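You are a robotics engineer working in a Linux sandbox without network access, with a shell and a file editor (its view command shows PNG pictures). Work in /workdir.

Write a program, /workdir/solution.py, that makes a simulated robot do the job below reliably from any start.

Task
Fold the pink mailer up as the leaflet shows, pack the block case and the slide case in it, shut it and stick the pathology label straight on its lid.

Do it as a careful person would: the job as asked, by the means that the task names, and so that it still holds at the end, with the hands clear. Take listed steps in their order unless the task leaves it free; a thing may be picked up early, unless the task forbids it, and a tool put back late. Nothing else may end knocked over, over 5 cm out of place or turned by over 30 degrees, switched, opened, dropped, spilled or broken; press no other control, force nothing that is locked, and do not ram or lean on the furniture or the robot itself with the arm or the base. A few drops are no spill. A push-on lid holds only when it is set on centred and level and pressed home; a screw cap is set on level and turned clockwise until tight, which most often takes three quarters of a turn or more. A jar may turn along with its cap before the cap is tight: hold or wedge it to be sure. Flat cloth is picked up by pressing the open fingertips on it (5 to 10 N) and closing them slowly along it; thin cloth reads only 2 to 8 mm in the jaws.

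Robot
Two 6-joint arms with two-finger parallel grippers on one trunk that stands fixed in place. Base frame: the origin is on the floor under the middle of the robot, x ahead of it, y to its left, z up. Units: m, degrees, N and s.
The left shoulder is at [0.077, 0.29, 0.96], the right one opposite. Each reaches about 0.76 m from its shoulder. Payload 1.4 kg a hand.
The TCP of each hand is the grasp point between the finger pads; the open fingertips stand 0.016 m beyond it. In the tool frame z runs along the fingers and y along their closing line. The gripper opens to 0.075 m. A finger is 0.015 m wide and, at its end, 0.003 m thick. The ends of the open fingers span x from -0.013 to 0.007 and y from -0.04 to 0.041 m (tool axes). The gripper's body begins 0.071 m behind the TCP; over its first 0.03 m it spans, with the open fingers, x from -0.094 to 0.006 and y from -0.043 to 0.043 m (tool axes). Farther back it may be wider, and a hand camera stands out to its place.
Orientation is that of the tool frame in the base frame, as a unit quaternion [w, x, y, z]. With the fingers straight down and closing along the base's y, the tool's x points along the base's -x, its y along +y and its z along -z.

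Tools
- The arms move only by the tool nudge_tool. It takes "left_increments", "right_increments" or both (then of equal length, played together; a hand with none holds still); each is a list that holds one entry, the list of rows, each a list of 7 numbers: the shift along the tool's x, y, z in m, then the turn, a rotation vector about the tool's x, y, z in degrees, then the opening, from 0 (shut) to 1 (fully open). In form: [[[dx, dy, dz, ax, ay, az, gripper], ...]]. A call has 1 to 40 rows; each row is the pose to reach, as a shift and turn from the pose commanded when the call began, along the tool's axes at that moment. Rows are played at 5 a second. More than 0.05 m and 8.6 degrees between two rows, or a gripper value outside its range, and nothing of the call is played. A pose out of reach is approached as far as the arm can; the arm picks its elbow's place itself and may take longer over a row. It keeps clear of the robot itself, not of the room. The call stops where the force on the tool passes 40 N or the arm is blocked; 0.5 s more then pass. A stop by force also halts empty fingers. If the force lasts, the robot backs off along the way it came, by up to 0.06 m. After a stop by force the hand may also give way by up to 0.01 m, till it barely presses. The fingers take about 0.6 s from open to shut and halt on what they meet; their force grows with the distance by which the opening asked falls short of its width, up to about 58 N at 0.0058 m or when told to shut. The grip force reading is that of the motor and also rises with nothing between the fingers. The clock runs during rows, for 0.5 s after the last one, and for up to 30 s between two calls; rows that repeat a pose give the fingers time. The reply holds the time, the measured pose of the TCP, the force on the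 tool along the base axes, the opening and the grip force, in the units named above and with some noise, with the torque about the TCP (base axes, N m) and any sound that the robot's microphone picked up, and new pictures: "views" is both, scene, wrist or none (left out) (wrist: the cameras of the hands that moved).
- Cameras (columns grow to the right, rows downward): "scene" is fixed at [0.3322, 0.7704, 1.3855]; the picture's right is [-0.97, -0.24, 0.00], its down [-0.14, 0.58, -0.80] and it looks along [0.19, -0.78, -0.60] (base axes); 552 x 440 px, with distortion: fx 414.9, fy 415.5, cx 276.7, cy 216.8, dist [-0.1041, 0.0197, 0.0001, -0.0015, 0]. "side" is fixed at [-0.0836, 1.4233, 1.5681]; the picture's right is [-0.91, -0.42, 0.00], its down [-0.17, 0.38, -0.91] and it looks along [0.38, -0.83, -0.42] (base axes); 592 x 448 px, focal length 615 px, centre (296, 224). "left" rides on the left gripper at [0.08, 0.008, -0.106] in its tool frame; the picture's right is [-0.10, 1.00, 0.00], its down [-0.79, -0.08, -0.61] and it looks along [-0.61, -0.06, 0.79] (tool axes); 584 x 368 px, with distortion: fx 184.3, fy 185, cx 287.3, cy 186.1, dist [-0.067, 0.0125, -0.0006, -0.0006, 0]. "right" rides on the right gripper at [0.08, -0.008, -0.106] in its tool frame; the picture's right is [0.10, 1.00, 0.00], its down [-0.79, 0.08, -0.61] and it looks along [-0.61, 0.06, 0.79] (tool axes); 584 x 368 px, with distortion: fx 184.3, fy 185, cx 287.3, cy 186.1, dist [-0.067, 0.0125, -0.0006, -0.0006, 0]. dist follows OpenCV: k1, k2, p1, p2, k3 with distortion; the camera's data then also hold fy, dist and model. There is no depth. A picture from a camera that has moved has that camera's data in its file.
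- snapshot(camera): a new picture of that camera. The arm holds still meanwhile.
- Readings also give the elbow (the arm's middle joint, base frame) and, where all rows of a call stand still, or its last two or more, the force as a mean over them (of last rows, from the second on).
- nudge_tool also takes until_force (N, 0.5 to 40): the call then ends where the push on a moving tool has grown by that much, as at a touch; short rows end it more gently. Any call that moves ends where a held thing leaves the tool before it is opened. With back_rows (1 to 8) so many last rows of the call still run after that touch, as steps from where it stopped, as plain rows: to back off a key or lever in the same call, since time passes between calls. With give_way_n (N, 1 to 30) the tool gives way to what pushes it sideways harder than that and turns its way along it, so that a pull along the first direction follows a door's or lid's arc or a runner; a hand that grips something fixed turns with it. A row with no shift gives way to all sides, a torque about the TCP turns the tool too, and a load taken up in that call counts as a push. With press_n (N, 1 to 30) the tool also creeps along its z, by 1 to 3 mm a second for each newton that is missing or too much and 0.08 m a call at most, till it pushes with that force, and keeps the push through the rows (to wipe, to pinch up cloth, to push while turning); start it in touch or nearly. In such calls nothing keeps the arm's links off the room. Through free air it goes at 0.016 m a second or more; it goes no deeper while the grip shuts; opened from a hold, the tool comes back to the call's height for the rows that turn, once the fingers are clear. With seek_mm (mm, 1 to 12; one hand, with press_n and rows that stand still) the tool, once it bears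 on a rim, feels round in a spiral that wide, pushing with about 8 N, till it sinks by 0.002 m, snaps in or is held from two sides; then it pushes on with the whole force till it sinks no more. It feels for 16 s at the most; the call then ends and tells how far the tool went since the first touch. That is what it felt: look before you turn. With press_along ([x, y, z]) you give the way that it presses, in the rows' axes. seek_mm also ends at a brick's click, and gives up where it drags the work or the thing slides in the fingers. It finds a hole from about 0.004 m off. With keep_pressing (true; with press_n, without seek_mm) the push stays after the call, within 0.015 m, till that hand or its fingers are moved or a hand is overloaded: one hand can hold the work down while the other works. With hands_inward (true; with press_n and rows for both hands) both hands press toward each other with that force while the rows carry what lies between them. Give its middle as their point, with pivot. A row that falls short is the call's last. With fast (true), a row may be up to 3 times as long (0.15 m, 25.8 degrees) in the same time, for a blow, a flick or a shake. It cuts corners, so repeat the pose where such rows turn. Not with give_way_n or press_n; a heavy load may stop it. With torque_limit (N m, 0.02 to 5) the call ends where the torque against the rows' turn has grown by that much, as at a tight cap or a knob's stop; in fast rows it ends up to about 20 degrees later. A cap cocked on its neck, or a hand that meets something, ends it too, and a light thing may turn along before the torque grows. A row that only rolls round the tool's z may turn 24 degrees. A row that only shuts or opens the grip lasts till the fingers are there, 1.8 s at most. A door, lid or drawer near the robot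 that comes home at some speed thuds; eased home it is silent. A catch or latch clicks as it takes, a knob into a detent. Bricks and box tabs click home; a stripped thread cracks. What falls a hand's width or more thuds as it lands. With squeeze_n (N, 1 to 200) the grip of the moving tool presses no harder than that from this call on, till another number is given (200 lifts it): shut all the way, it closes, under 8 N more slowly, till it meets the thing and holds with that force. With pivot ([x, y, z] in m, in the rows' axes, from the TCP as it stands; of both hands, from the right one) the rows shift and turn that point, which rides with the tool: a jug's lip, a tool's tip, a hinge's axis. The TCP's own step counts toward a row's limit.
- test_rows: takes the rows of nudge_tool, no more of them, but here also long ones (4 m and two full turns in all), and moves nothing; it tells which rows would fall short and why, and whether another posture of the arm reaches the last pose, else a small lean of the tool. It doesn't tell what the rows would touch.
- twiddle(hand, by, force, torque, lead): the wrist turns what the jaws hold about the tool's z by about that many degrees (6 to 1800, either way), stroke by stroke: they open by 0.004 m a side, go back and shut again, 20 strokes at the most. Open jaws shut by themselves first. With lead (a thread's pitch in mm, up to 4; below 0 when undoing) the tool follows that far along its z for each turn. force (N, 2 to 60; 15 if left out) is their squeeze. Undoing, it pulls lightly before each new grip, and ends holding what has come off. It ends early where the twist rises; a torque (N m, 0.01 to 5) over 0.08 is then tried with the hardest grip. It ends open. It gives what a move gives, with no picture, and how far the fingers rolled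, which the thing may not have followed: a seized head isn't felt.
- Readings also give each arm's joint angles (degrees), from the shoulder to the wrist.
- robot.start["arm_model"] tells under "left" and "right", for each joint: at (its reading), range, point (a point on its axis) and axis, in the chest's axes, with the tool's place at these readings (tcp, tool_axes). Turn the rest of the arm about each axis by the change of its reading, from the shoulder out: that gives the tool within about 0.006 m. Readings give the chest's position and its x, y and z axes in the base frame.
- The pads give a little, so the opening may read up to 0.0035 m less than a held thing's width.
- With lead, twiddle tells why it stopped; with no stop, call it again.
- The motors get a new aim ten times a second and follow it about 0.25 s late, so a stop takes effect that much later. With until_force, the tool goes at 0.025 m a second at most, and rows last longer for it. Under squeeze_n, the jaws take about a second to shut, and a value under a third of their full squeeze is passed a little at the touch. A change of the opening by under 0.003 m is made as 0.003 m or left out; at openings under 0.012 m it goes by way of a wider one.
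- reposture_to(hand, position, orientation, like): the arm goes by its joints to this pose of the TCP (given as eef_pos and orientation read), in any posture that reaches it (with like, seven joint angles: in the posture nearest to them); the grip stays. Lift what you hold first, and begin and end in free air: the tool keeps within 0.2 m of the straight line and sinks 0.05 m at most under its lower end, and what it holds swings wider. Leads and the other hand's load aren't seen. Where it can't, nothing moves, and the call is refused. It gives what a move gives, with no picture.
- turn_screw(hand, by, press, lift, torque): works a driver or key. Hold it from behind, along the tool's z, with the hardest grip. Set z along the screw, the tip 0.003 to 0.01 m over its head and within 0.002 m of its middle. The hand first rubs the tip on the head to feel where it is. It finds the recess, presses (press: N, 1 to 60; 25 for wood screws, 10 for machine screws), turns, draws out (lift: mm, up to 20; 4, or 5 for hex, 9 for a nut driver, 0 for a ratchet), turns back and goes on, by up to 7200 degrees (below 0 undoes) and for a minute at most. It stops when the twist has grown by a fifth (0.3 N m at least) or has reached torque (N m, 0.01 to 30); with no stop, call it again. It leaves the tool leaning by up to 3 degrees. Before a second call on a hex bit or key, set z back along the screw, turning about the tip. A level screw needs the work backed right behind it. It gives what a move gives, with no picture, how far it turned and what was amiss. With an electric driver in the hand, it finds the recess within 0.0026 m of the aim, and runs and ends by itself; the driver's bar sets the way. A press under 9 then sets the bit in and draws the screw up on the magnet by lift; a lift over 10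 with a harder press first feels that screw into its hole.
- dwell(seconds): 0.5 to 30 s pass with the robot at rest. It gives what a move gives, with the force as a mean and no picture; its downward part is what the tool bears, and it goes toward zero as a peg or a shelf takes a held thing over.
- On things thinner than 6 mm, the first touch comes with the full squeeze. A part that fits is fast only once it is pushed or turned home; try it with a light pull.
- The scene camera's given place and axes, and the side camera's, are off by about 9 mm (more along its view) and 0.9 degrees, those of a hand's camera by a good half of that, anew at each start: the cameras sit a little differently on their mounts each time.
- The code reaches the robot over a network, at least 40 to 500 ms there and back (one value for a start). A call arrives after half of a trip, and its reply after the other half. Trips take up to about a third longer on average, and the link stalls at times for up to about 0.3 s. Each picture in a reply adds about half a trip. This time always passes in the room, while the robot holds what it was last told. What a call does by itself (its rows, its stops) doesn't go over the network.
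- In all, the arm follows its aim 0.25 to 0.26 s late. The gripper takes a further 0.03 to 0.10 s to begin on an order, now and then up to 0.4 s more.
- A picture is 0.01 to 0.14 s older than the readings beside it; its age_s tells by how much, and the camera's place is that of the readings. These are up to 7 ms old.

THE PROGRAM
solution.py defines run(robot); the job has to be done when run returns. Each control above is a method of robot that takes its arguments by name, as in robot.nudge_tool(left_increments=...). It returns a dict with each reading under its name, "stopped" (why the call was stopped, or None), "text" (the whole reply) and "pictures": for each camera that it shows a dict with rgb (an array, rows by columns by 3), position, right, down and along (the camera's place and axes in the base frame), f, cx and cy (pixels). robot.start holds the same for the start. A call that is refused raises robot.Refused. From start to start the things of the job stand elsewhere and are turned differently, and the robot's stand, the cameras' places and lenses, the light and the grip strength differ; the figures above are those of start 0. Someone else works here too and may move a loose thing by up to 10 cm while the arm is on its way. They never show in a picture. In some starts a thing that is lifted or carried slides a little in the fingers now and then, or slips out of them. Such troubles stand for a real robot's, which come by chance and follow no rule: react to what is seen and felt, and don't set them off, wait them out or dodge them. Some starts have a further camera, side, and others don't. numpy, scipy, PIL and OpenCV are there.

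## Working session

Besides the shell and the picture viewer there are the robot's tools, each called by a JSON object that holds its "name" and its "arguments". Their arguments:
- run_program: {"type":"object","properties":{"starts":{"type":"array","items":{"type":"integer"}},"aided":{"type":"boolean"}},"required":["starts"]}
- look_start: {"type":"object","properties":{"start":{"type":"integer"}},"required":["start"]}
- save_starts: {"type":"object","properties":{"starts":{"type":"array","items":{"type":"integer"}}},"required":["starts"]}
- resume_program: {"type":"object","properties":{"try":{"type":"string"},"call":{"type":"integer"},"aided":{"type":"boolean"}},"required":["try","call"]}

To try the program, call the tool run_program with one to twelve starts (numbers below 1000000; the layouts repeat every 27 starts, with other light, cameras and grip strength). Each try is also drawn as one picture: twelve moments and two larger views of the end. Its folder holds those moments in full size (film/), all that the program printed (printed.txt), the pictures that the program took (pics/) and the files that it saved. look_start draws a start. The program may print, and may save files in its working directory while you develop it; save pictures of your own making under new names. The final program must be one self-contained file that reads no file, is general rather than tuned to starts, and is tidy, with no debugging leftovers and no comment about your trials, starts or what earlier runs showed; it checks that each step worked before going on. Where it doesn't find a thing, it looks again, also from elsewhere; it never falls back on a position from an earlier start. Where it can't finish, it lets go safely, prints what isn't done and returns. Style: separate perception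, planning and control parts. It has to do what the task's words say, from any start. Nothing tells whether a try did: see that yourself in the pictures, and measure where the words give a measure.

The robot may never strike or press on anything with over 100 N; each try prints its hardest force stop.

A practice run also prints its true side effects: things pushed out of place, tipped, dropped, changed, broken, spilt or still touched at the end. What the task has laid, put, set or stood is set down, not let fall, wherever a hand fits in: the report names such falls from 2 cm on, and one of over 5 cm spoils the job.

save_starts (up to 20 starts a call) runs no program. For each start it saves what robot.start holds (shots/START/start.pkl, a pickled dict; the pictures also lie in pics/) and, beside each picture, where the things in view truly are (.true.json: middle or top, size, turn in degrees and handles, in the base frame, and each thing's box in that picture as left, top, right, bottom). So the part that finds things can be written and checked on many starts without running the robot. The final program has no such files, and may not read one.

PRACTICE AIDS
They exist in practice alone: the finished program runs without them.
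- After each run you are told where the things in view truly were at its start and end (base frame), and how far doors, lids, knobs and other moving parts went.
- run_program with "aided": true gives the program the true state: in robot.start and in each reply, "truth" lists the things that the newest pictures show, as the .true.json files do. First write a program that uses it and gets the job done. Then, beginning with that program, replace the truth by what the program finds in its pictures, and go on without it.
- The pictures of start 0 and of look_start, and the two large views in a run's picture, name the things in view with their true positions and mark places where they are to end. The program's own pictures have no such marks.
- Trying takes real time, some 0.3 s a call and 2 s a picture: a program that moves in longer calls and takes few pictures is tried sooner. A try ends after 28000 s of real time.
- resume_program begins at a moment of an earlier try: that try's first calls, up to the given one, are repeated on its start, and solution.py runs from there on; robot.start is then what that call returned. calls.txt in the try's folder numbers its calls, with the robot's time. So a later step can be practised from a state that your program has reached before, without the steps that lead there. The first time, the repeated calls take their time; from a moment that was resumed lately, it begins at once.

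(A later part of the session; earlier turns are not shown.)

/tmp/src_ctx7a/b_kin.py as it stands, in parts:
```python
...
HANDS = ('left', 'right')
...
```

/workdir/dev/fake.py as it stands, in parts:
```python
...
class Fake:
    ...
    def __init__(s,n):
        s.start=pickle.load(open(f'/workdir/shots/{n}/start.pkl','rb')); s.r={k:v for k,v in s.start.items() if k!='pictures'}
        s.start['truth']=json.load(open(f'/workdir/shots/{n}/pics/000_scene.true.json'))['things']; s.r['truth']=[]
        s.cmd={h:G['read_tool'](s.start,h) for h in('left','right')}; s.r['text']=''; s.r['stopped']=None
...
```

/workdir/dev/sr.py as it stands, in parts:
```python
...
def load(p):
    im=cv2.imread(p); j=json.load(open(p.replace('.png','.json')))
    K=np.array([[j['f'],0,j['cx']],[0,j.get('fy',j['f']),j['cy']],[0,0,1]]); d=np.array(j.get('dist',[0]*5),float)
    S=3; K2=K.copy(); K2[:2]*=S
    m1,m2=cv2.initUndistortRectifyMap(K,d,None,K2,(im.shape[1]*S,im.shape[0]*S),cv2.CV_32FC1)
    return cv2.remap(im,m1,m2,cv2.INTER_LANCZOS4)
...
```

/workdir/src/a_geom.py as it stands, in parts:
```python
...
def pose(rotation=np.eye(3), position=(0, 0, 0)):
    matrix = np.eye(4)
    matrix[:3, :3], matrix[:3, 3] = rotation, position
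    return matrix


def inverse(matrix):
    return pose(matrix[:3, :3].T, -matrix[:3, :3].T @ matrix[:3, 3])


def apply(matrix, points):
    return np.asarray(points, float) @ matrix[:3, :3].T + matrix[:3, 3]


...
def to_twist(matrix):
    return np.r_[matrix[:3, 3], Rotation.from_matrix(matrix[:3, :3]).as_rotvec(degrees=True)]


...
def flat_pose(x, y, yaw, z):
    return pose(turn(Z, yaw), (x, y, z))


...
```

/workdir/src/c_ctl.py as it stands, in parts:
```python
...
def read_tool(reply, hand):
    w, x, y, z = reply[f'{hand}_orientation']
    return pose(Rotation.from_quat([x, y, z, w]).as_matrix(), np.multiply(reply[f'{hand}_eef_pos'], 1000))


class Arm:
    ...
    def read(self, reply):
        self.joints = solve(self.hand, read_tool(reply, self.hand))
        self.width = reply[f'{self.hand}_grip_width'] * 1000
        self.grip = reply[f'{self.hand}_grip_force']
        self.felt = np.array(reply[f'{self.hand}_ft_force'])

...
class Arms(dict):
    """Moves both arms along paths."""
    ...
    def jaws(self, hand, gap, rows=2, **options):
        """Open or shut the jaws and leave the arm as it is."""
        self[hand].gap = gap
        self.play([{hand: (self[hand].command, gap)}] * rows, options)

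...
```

View /workdir/v/a.png

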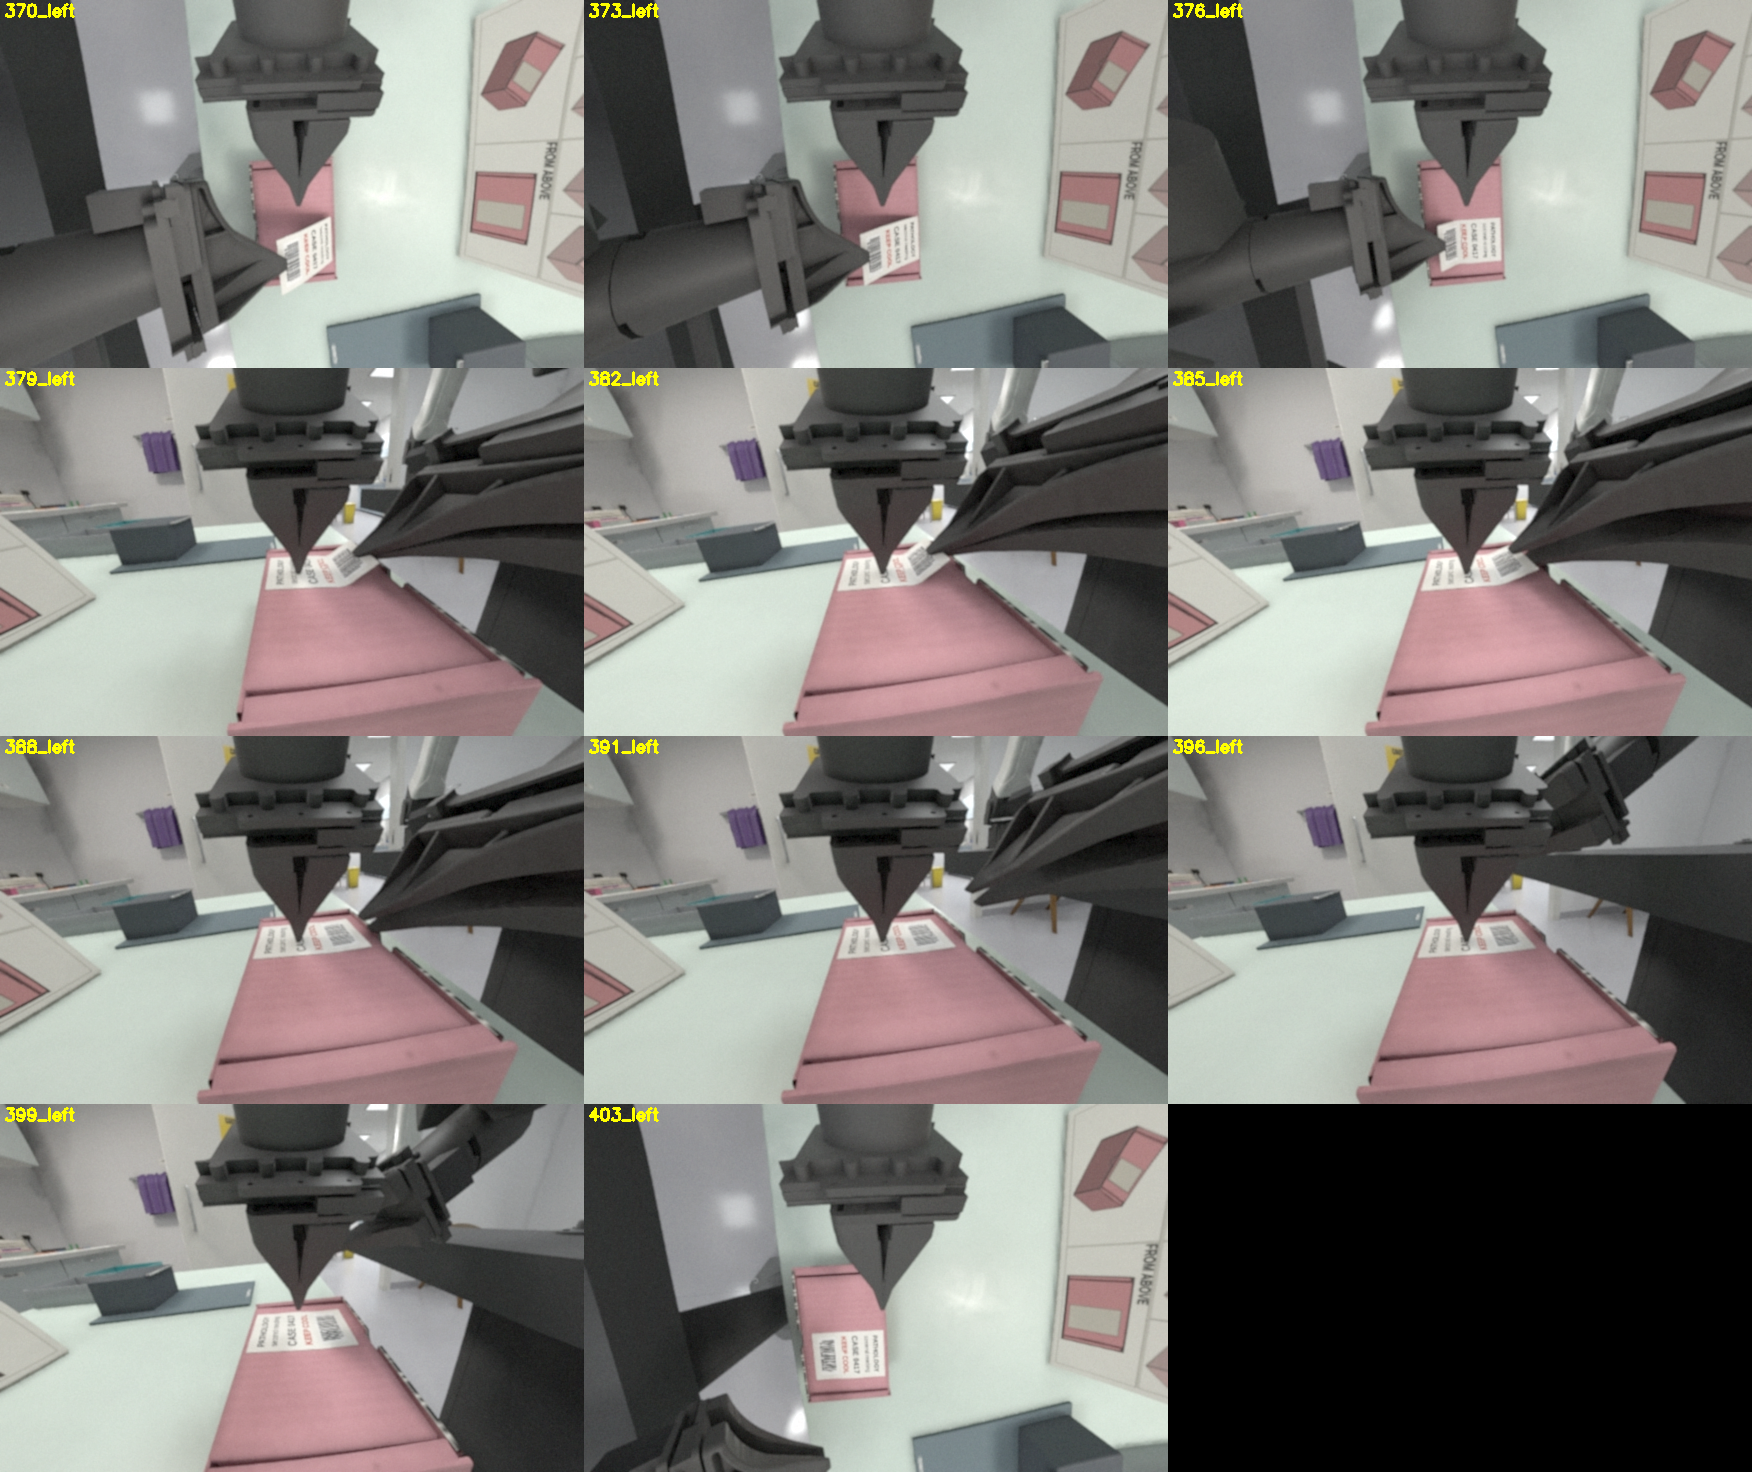

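```bash
cd /workdir
cat src/b_kin.py | sed -n 1,138p; cat shots/20/pics/000_left.json; python3 - <<'E'
import pickle
d=pickle.load(open('/workdir/shots/20/start.pkl','rb')); print(d.keys()); print({k:(v if k!='rgb' else v.shape) for k,v in d['pictures']['scene'].items()})
import cv2,numpy as np
ims=[]
for s in (1,4,8,17,26,7,13,22,3):
    d=pickle.load(open(f'/workdir/shots/{s}/start.pkl','rb')); im=d['pictures']['scene']['rgb'][...,::-1].copy(); cv2.putText(im,str(s),(4,20),0,.7,(0,255,255),2); ims.append(im)
cv2.imwrite('/workdir/v/a.png',np.vstack([np.hstack(ims[i:i+3]) for i in (0,3,6)]))
E
```

```text
# ----------------------------------------------------------------------------------------------
# The arms
# ----------------------------------------------------------------------------------------------

HANDS = ('left', 'right')
OTHER = {'left': 'right', 'right': 'left'}
DOWN = np.diag([-1.0, 1, -1])
JOINT_RANGE = np.array([[-148, 173], [-88, 118], [22, 175], [-88, 88], [2, 178], [-118, 118]])
JOINT_PLAY = np.array([0.37, 1.2, 0.8, 0.75, 0.68, 0.73])
JOINT_STIFFNESS = np.array([80, 80, 80, 10, 10, 10]) * 1000.0
TIP_STIFFNESS = 0.22
UPPER_ARM, FOREARM, WRIST_LINK = np.array([0, 0, 264]), np.array([245, 0, 60]), np.array([0, 0, -74])
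WRIST_TO_TCP = np.array([44, 0, 166.4])
STROKE = 75.0
TIP, PAD = np.array([1.5, 0, 16]), np.array([0, 0, 9])
FINGER_Z = np.array([-60, -54, -48, -36, -24, -12, 0, 16])
FINGER_BACK = np.array([-94, -90, -74, -52, -40, -28, -16, -4])
FINGER_THICKNESS = np.array([25, 23, 21, 15, 11, 7, 4, 2.5])
FOREARM_SPHERES = np.linspace((-231, 0, 37), (17, 0, 0), 8)
WRIST_SPHERES = np.array([(68, 0, -11), (69, 0, 17), (30, 0, -9), (-5, 0, -1), (-41, 0, 7)])
HAND_SPHERES = np.array([(-3, 0, 25), (126, 0, 42), (125, 0, 62), (-45, 0, 114), (2, 0, 111), (49, 0, 108)])
RADII = np.array([47] * 8 + [31, 31, 27, 27, 27] + [30, 5, 5, 10, 10, 10])
TRUNK_BLOCKS = ((198, 285, 858), (80, 210, 1400))


def shoulder(hand):
    return np.array([60, -300 * SIDES[hand], 960])


def links(hand, joints):
    """The elbow, the two wrist joints and the tool's rotation."""
    sign = -SIDES[hand]
    swing = turn(Z, -sign * joints[0])
    pitch = swing @ turn(Y, joints[1] + joints[2] + joints[3] - 180)
    elbow = shoulder(hand) + swing @ (20 * X + turn(Y, joints[1]) @ UPPER_ARM)
    wrist = elbow + swing @ turn(Y, joints[1] + joints[2] - 90) @ FOREARM
    rotation = pitch @ turn(X, sign * (joints[4] - 90)) @ turn(Z, sign * joints[5]) @ DOWN
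    return elbow, wrist, wrist + pitch @ WRIST_LINK, rotation


def forward(hand, joints):
    _, _, wrist, rotation = links(hand, joints)
    return pose(rotation, wrist + rotation @ WRIST_TO_TCP)


def solve(hand, tool):
    """The joint angles for a pose of the tool, or None beyond the arm's length."""
    sign = -SIDES[hand]
    wrist = apply(tool, -WRIST_TO_TCP) - shoulder(hand)
    swing = np.degrees(np.arctan2(wrist[1], wrist[0]))
    back = turn(Z, -swing)
    rest = back @ tool[:3, :3] @ DOWN
    pitch, tilt, roll = np.degrees([np.arctan2(rest[0, 2], rest[2, 2]),
                                    -np.arcsin(np.clip(rest[1, 2], -1, 1)),
                                    np.arctan2(rest[1, 0], rest[1, 1])])
    x, _, z = back @ wrist - 20 * X - turn(Y, pitch) @ WRIST_LINK
    upper, fore = np.linalg.norm(UPPER_ARM), np.linalg.norm(FOREARM)
    cosine = (x * x + z * z - upper ** 2 - fore ** 2) / (2 * upper * fore)
    if abs(cosine) > 1:
        return None
    bend = np.arccos(cosine)
    lift = np.degrees(np.arctan2(x, z) - np.arctan2(fore * np.sin(bend), upper + fore * cosine))
    elbow = np.degrees(bend + np.arctan2(FOREARM[2], FOREARM[0]))
    return np.array([-sign * swing, lift, elbow, pitch + 180 - lift - elbow,
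                     90 + sign * tilt, sign * roll])


def joint_room(hand, tool):
    """How many degrees the joint nearest to its limit has left."""
    joints = solve(hand, tool)
    if joints is None:
        return -90.0
    return min((joints - JOINT_RANGE[:, 0]).min(), (JOINT_RANGE[:, 1] - joints).min())


def tip_jacobian(hand, joints):
    """The fingertips' shift for each radian of each joint."""
    tip = apply(forward(hand, joints), TIP)
    steps = [apply(forward(hand, joints + 0.01 * row), TIP) - tip for row in np.eye(6)]
    return np.array(steps).T / np.radians(0.01)


def finger_cloud():
    points = []
    for z in np.arange(16, -60, -5.0):
        back, thickness = np.interp(z, FINGER_Z, FINGER_BACK), np.interp(z, FINGER_Z, FINGER_THICKNESS)
        for x in np.linspace(back, 7, int((7 - back) / 7) + 2):
            points += [(x, 0, z), (x, thickness, z)]
    return np.array(points)


def body_cloud():
    palm = [(x, y, z) for x in np.linspace(-95, 8, 12) for y in np.linspace(-44, 44, 10)
            for z in (-60, -74, -88, -101) if z == -60 or abs(y) == 44 or x in (-95, 8)]
    wrist = [(-44 + 32 * cos(a), 32 * sin(a), z) for a in range(0, 360, 30) for z in range(-110, -200, -14)]
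    camera = [(x, y, z) for x in (68, 81, 94) for y in (-22, -8, 8, 22) for z in (-92, -110, -128)]
    stalk = [(x, 0, -125) for x in range(-10, 68, 10)]
    return np.array(palm + wrist + camera + stalk, float)


FINGER_CLOUD, BODY_CLOUD = finger_cloud(), body_cloud()


def hand_cloud(gap):
    """Points on the hand's surface in the tool frame, with the jaws that far apart."""
    finger = FINGER_CLOUD + (0, gap / 2, 0)
    return np.vstack([finger, finger * (1, -1, 1), BODY_CLOUD])


def arm_spheres(hand, tool):
    """Centres of the spheres by which the robot keeps its forearm, wrist and hand clear."""
    joints = solve(hand, tool)
    _, pitch, yaw, rotation = links(hand, joints)
    swing = turn(Z, SIDES[hand] * joints[0])
    forearm = pose(swing @ turn(Y, joints[1] + joints[2] - 90), pitch)
    wrist = pose(swing @ turn(Y, joints[1:4].sum() - 180), yaw)
    return np.vstack([apply(forearm, FOREARM_SPHERES), apply(wrist, WRIST_SPHERES),
                      apply(pose(rotation, yaw), HAND_SPHERES)])


def arms_apart(tools):
    """The room left before the robot would hold one arm off the other."""
    left, right = (arm_spheres(hand, tools[hand]) for hand in HANDS)
    return (np.linalg.norm(left[:, None] - right, axis=2) - RADII[:, None] - RADII).min()


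def off_trunk(hand, tool):
    """The room left before the robot would hold an arm off its trunk."""
    centres = arm_spheres(hand, tool)[len(FOREARM_SPHERES):]
    x, y, z = centres.T
    return min((np.linalg.norm(np.maximum([x - front, abs(y) - half_width, z - top], 0), axis=0)
                - RADII[len(FOREARM_SPHERES):]).min() for front, half_width, top in TRUNK_BLOCKS)


def yielding(hand, joints, force):
    """How far the joints give way when the fingertips exert a force."""
    return np.degrees(tip_jacobian(hand, joints).T @ force / JOINT_STIFFNESS)

{"position": [0.1907, 0.0426, 1.0706], "right": [0.1108, 0.9938, -0.0026], "down": [0.7784, -0.0851, 0.622], "along": [0.618, -0.071, -0.783], "f": 184.3, "cx": 287.3, "cy": 186.1, "fy": 185.0, "dist": [-0.067, 0.0125, -0.0006, -0.0006, 0], "model": "radial", "age_s": 0.045}dict_keys(['stopped', 'text', 'time', 'left_eef_pos', 'left_orientation', 'left_ft_force', 'left_ft_torque', 'left_grip_width', 'left_grip_force', 'left_joint angles', 'left_elbow', 'right_eef_pos', 'right_orientation', 'right_ft_force', 'right_ft_torque', 'right_grip_width', 'right_grip_force', 'right_joint angles', 'right_elbow', 'chest position', 'chest axes', 'pictures', 'arm_model'])
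{'position': array([0.2596, 1.0217, 1.5872]), 'right': array([-0.9767, -0.2146,  0.    ]), 'down': array([-0.1187,  0.5404, -0.833 ]), 'along': array([ 0.1787, -0.8136, -0.5533]), 'f': 534.6, 'cx': 276.7, 'cy': 216.8, 'fy': 535.3, 'dist': array([-1.041e-01,  1.970e-02,  1.000e-04, -1.500e-03,  0.000e+00]), 'model': 'radial', 'age_s': 0.051, 'rgb': (440, 552, 3)}
```

View /workdir/v/a.png

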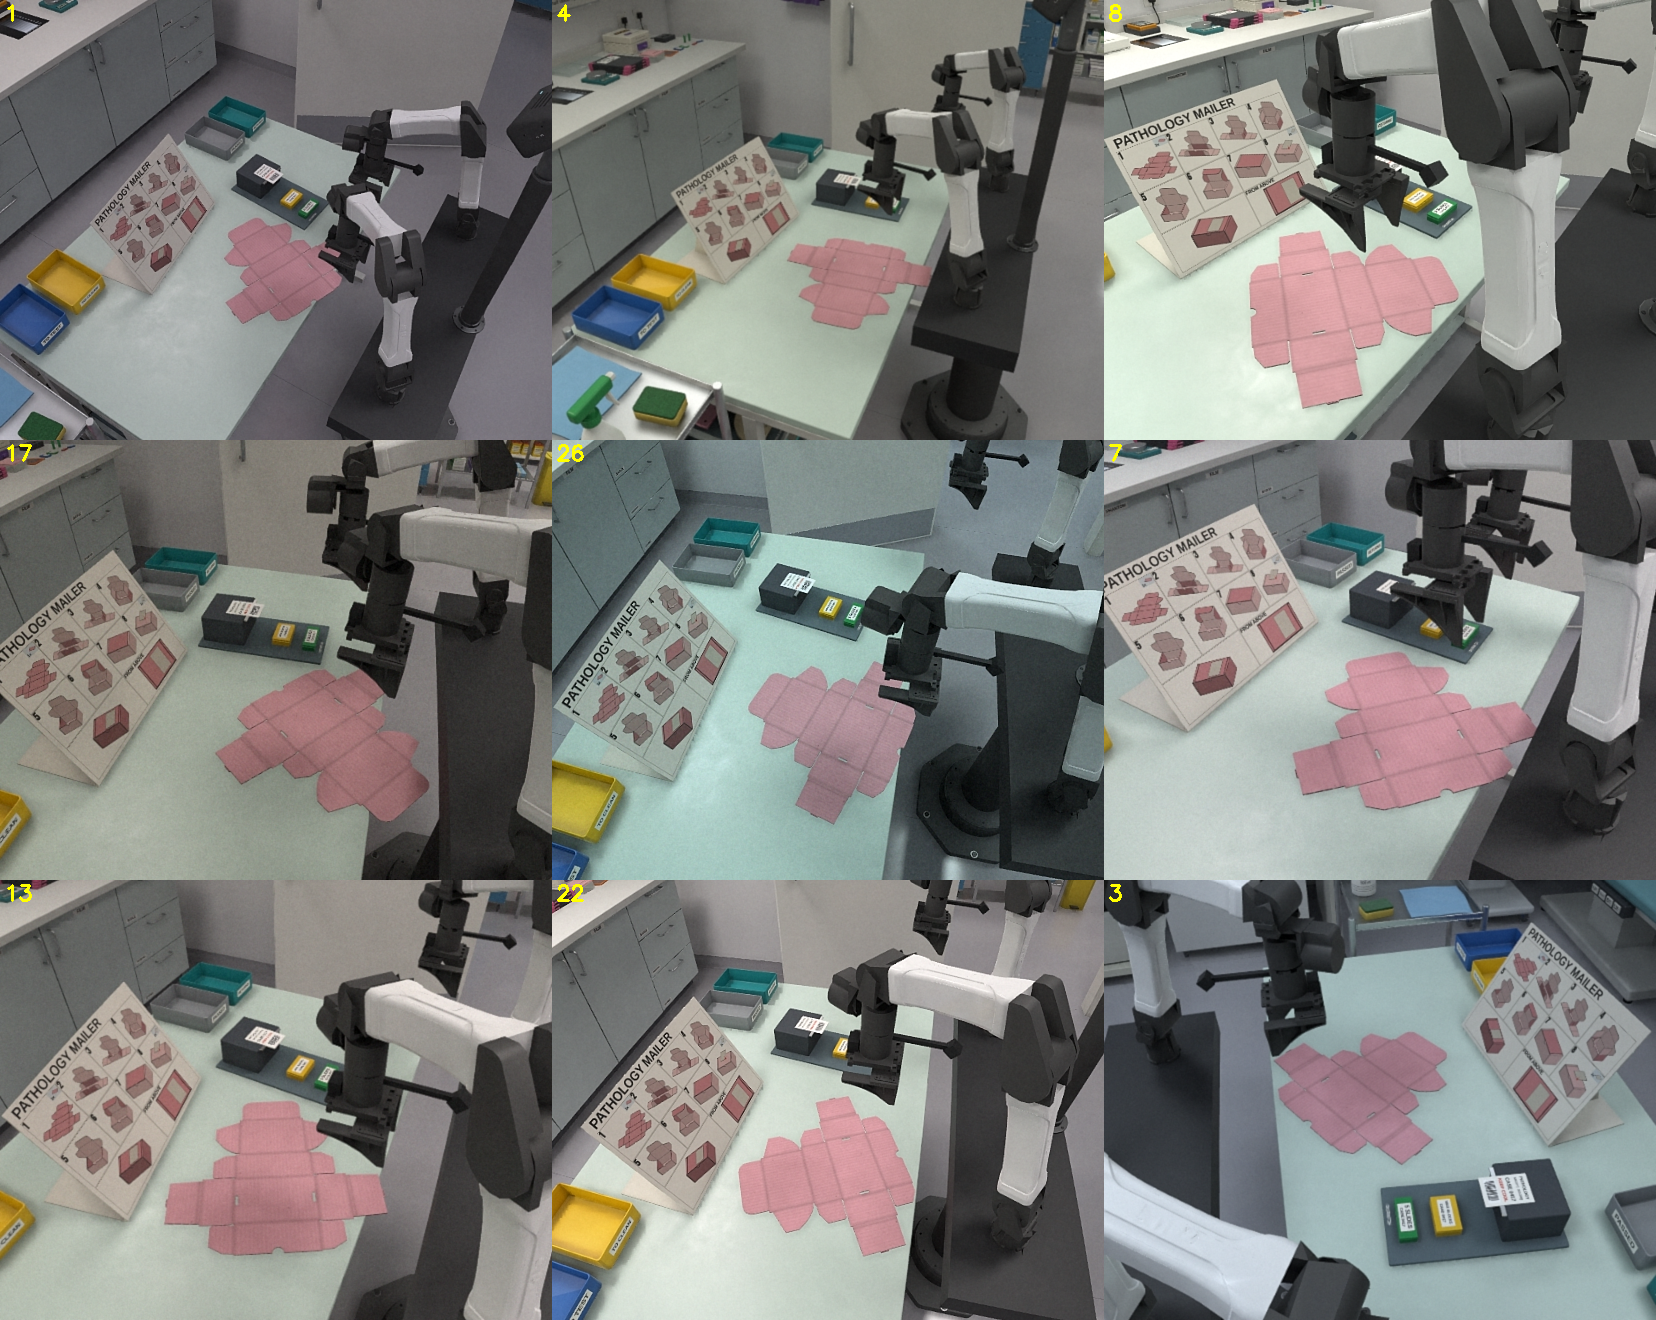

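```bash
cd /workdir && grep -n "PO\|def " dev/flat0.py | head -20; cat dev/fake.py; cat dev/lib.py; cat mk; python3 - <<'E'
import pickle,numpy as np,json
exec(open('dev/lib.py').read())
for s in range(0,27,4):
    d=pickle.load(open(f'shots/{s}/start.pkl','rb'))
    for h in HANDS[:1]:
        p=d['pictures'][h]; C=pose(np.column_stack([p['right'],p['down'],p['along']]),p['position']*1e3)
        print(s,h,p['f'],p['fy'],p['cx'],p['cy'],p['dist'][:2]*100,p['rgb'].shape,to_twist(inverse(read_tool(d,h))@C),read_tool(d,'left')[:3,3],read_tool(d,'right')[:3,3])
E
```

```text
5:def outline(half=HALF,ds=6):
17:def camT(p): return T(np.array([p['right'],p['down'],p['along']]).T,p['position'])
18:def ortho(M):
20:def proj(p,C,P):
24:    return np.stack([u*p['f']+p['cx']-PO,v*p.get('fy',p['f'])+p['cy']-PO],1)
25:PO=0.5
26:def dT(x): return T(Rot.from_rotvec(x[3:6]).as_matrix(),x[:3])
27:def fitcam(p,C,B,half=HALF):
# kinematic stand-in for the robot: runs solution.py offline to catch planning errors.  fake.py START [ckpt]
import sys,pickle,json,os,numpy as np
from scipy.spatial.transform import Rotation as R_
os.makedirs('/tmp/fake',exist_ok=True); os.chdir('/tmp/fake')
G={'__name__':'sol'}; exec(compile(open(os.environ.get('SOL','/workdir/solution.py')).read(),'solution.py','exec'),G)
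class Fake:
    class Refused(Exception): pass
    def __init__(s,n):
        s.start=pickle.load(open(f'/workdir/shots/{n}/start.pkl','rb')); s.r={k:v for k,v in s.start.items() if k!='pictures'}
        s.start['truth']=json.load(open(f'/workdir/shots/{n}/pics/000_scene.true.json'))['things']; s.r['truth']=[]
        s.cmd={h:G['read_tool'](s.start,h) for h in('left','right')}; s.r['text']=''; s.r['stopped']=None
    def nudge_tool(s,**k):
        n=max(len(v[0]) for a,v in k.items() if 'incre' in a); worst=1e9
        for i in range(n):
            T={h:s.cmd[h]@G['from_twist'](np.array(k[h+'_increments'][0][i][:6])*[1e3,1e3,1e3,1,1,1]) if h+'_increments' in k else s.cmd[h] for h in s.cmd}
            worst=min(worst,G['arms_apart'](T))
        if worst<float(os.environ.get('AP',5)): print('   !! arms apart %.0f'%worst)
        for h in s.cmd:
            if h+'_increments' in k:
                rows=np.array(k[h+'_increments'][0]); assert len(rows)<=40
                s.cmd[h]=M=s.cmd[h]@G['from_twist'](rows[-1,:6]*[1e3,1e3,1e3,1,1,1])
                arm=ARMS.get(h)
                if arm is not None: M=G['forward'](h,G['solve'](h,arm.goal)-arm.offsets)
                if 1: x,y,z,w=R_.from_matrix(M[:3,:3]).as_quat()
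                s.r[h+'_eef_pos']=M[:3,3]/1e3; s.r[h+'_orientation']=[w,x,y,z]; s.r[h+'_grip_width']=max(rows[-1,6]*.075,.002)
        s.r['time']+=len(rows)*.2+.7; s.r['text']='chest click'; s.r['left_grip_force']=s.r['right_grip_force']=15.; return dict(s.r)
    def test_rows(s,**k): return dict(text='')
    def dwell(s,seconds): s.r['time']+=seconds; return dict(s.r)
    def snapshot(s,camera): return dict(text='',stopped=None,pictures={camera:s.start['pictures'].get(camera)})
ARMS={}; init=G['Arm'].__init__
def _init(a,hand,*r): init(a,hand,*r); ARMS[hand]=a
G['Arm'].__init__=_init
f=Fake(int(sys.argv[1]))
if len(sys.argv)>2:
    import __main__; __main__.Arm=G['Arm']
G['FAKE']=f; G['run'](f)
import glob,sys,pickle
for _f in sorted(glob.glob('/workdir/src/[a-g]_*.py')): exec(compile(open(_f).read(),_f,'exec'))
np.set_printoptions(precision=1, suppress=True, linewidth=170)
class _A:
    def __init__(s,h): s.goal=PARK[h]; s.gap=0; s.force=NO_FORCE
PL=Planner({h:_A(h) for h in HANDS})
#!/bin/bash
# ./mk main.py : builds solution.py from the modules, the harness and a main
cd /workdir; cat src/[a-g]_*.py src/h.py $1 > solution.py; python3 -m py_compile solution.py
0 left 184.3 185.0 287.3 186.1 [-6.7  1.2] (368, 584, 3) [  79.9    7.5 -106.2  -28.4  -31.4   91.8] [305.1 137.4 963.7] [ 263.8 -460.5 1015.5]
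4 left 184.3 185.0 287.3 186.1 [-6.7  1.2] (368, 584, 3) [  79.8    7.5 -106.2  -28.4  -31.4   91.9] [315.9 102.5 963.8] [ 244.6 -488.2  961.9]
8 left 184.3 185.0 287.3 186.1 [-6.7  1.2] (368, 584, 3) [  79.4    7.4 -106.1  -28.6  -31.4   91.6] [342.9 199.3 964.4] [ 274.  -451.   960.7]
12 left 184.3 185.0 287.3 186.1 [-6.7  1.2] (368, 584, 3) [  79.6    7.5 -106.3  -28.4  -31.3   91.8] [268.8  53.5 999.1] [ 227.9 -499.1  961.8]
16 left 184.3 185.0 287.3 186.1 [-6.7  1.2] (368, 584, 3) [  79.8    7.8 -106.4  -28.4  -31.5   91.7] [356.6 222.4 963.7] [ 276.1 -443.7 1003.5]
20 left 184.3 185.0 287.3 186.1 [-6.7  1.2] (368, 584, 3) [  79.7    7.9 -106.2  -28.6  -31.4   91.9] [271.4  33.1 965.3] [ 313.  -241.3  999.6]
24 left 184.3 185.0 287.3 186.1 [-6.7  1.2] (368, 584, 3) [  79.9    7.6 -106.1  -28.6  -31.3   91.7] [ 279.5  183.8 1009.5] [ 277.  -440.2  989.2]
```

```bash
cd /workdir && python3 - <<'E'
import pickle,numpy as np,json,cv2
exec(open('dev/lib.py').read())
np.set_printoptions(precision=2)
# colour statistics in wrist pictures, by the true places
def cam(p): return pose(np.column_stack([p['right'],p['down'],p['along']]),p['position']*1e3)
def px(p,P):
    q=apply(inverse(cam(p)),P); uv=cv2.projectPoints(q,np.zeros(3),np.zeros(3),np.array([[p['f'],0,p['cx']],[0,p['fy'],p['cy']],[0,0,1]]),np.array(p['dist'],float))[0][:,0]; return uv
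for s in range(27):
    d=pickle.load(open(f'shots/{s}/start.pkl','rb')); T={t['name']:t for c in ('scene','left','right') for t in json.load(open(f'shots/{s}/pics/000_{c}.true.json'))['things']}
    L=T['pathology label']; Lp=flat_pose(L['centre'][0]*1e3,L['centre'][1]*1e3,L['yaw'],0); rel=lambda n: apply(inverse(Lp),np.array(T[n]['centre'])*1e3) if n in T else None
    im=d['pictures']['left']['rgb'].astype(float); im=cv2.GaussianBlur(im,(0,0),1.5); R,G,B=im.transpose(2,0,1); a=(R-G)/(R+G+4)
    pink=(a>.12)&(R>70)&(B>.6*G); tab=(a<0)&(G>np.percentile(G,60)); m=lambda k:np.median(im[k],0) if k.any() else np.zeros(3)
    f=lambda c:'%3d %3d %3d a%.3f b%.3f'%(*c,(c[0]-c[1])/(c[0]+c[1]+1),(c[2]-c[1])/(c[2]+c[1]+1))
    print(s,'pink',f(m(pink)),'| table',f(m(tab)),'| grip',f(np.median(im[300:360,270:320].reshape(-1,3),0)),'| z',L['centre'][2],rel('block case'),rel('slide case'),T['block case']['yaw']-L['yaw'])
E
```

```text
0 pink 151 117 126 a0.123 b0.037 | table 139 160 157 a-0.070 b-0.012 | grip  29  31  32 a-0.043 b0.012 | z 0.823 [   0.04 -101.2   758.  ] [  -0.08 -172.79  757.  ] 0.0
1 pink 192 139 140 a0.157 b0.002 | table 178 190 174 a-0.032 b-0.044 | grip  35  35  33 a0.008 b-0.026 | z 0.823 [  -0.25 -100.4   758.  ] [  -0.95 -172.74  757.  ] 0.0
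2 pink 146 112 120 a0.131 b0.035 | table 139 159 154 a-0.068 b-0.015 | grip  27  29  30 a-0.038 b0.007 | z 0.823 [   0. -101.  758.] [  -0. -173.  757.] 0.0
3 pink 151 107 113 a0.169 b0.027 | table 151 162 153 a-0.033 b-0.026 | grip  33  32  32 a0.012 b0.000 | z 0.823 [  -0.49 -100.6   758.  ] [  -0.92 -173.04  757.  ] 0.0
4 pink 168 118 118 a0.171 b0.000 | table 156 164 149 a-0.026 b-0.050 | grip  31  30  28 a0.020 b-0.033 | z 0.823 [   0.25 -100.02  758.  ] [  -0.   -172.03  757.  ] 0.0
5 pink 208 158 167 a0.134 b0.025 | table 184 204 197 a-0.052 b-0.018 | grip  46  48  48 a-0.018 b-0.000 | z 0.823 [   1. -101.  758.] [   1. -173.  757.] 0.0
6 pink 200 145 146 a0.161 b0.006 | table 190 201 185 a-0.028 b-0.041 | grip  34  33  31 a0.019 b-0.025 | z 0.823 [  -0.76 -100.18  758.  ] [   0.01 -172.24  757.  ] 0.0
7 pink 199 133 134 a0.197 b0.004 | table 145 155 154 a-0.033 b-0.003 | grip  51  44  42 a0.065 b-0.031 | z 0.823 [  -0.25 -100.02  758.  ] [   0.   -172.03  757.  ] 0.0
8 pink 227 166 167 a0.154 b0.004 | table 211 226 207 a-0.035 b-0.043 | grip  43  43  41 a0.004 b-0.020 | z 0.823 [   0. -101.  758.] [   0. -173.  757.] 0.0
9 pink 187 137 144 a0.152 b0.025 | table 175 189 180 a-0.039 b-0.024 | grip  46  45  45 a0.005 b-0.004 | z 0.823 [ -0.09 -99.98 758.  ] [   0.03 -172.68  757.  ] 0.0
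10 pink 201 150 154 a0.146 b0.014 | table 173 188 176 a-0.042 b-0.033 | grip  43  43  41 a0.004 b-0.021 | z 0.823 [  -0.06 -101.24  758.  ] [   0.97 -172.49  757.  ] 0.0
11 pink 143 111 127 a0.124 b0.067 | table 138 162 167 a-0.080 b0.014 | grip  27  30  33 a-0.054 b0.044 | z 0.823 [   0.28 -100.72  758.  ] [   0.99 -172.16  757.  ] 0.0
12 pink 167 121 126 a0.157 b0.020 | table 151 164 156 a-0.040 b-0.027 | grip  34  34  33 a0.005 b-0.014 | z 0.823 [   0.28 -100.72  758.  ] [   0.99 -172.16  757.  ] 0.0
13 pink 189 136 143 a0.162 b0.025 | table 173 183 175 a-0.028 b-0.023 | grip  38  37  37 a0.021 b0.001 | z 0.823 [  -0.71 -101.18  758.  ] [  -0.93 -173.29  757.  ] 0.0
14 pink 197 148 159 a0.140 b0.034 | table 184 202 197 a-0.048 b-0.012 | grip  44  45  45 a-0.007 b0.007 | z 0.823 [   1.25 -100.49  758.  ] [   0.95 -172.74  757.  ] 0.0
15 pink 192 144 156 a0.143 b0.041 | table 169 185 183 a-0.045 b-0.005 | grip  35  36  37 a-0.006 b0.017 | z 0.823 [  -1.   -100.31  758.  ] [  -1.97 -172.56  757.  ] 0.0
16 pink 212 156 159 a0.152 b0.012 | table 200 215 200 a-0.036 b-0.037 | grip  50  49  47 a0.007 b-0.019 | z 0.823 [  -0.16 -101.27  758.  ] [   0.08 -173.12  757.  ] 0.0
17 pink 190 130 129 a0.186 b-0.003 | table 191 193 174 a-0.004 b-0.052 | grip  40  36  33 a0.048 b-0.039 | z 0.823 [  -0.53 -101.04  758.  ] [  -2.04 -173.03  757.  ] 0.0
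18 pink 180 132 142 a0.153 b0.036 | table 171 185 179 a-0.040 b-0.014 | grip  39  39  40 a-0.002 b0.005 | z 0.823 [   0.76 -100.18  758.  ] [   0.98 -172.29  757.  ] 0.0
19 pink 179 133 146 a0.146 b0.044 | table 175 191 189 a-0.043 b-0.004 | grip  40  41  42 a-0.004 b0.017 | z 0.823 [   0.01 -100.24  758.  ] [  -0.03 -172.42  757.  ] 0.0
20 pink 185 134 139 a0.157 b0.017 | table 167 182 170 a-0.040 b-0.032 | grip  30  30  30 a-0.008 b-0.004 | z 0.823 [  -0.29 -101.12  758.  ] [  -0.07 -173.23  757.  ] 0.0
21 pink 179 133 139 a0.147 b0.025 | table 163 180 171 a-0.048 b-0.025 | grip  29  30  29 a-0.009 b-0.009 | z 0.823 [  -0.99 -100.17  758.  ] [  -1.02 -172.35  757.  ] 0.0
22 pink 227 164 166 a0.162 b0.005 | table 214 225 207 a-0.026 b-0.041 | grip  40  39  37 a0.019 b-0.023 | z 0.823 [  -0.49 -100.6   758.  ] [  -0.92 -173.04  757.  ] 0.0
23 pink 143 107 119 a0.143 b0.054 | table 132 147 148 a-0.053 b0.003 | grip  25  26  28 a-0.019 b0.034 | z 0.823 [  -0.99 -100.17  758.  ] [  -1.02 -172.35  757.  ] 0.0
24 pink 160 118 126 a0.151 b0.034 | table 144 157 153 a-0.043 b-0.013 | grip  27  27  27 a-0.012 b0.002 | z 0.823 [   1.27 -100.6   758.  ] [   1.11 -173.16  757.  ] 0.0
25 pink 190 133 137 a0.176 b0.017 | table 189 198 185 a-0.023 b-0.034 | grip  39  37  35 a0.029 b-0.016 | z 0.823 [  -0.99 -100.17  758.  ] [  -1.02 -172.35  757.  ] 0.0
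26 pink 205 148 148 a0.159 b-0.001 | table 188 201 182 a-0.031 b-0.048 | grip  41  39  37 a0.014 b-0.033 | z 0.823 [  -0.54 -100.62  758.  ] [  -0.02 -172.63  757.  ] 0.0
```

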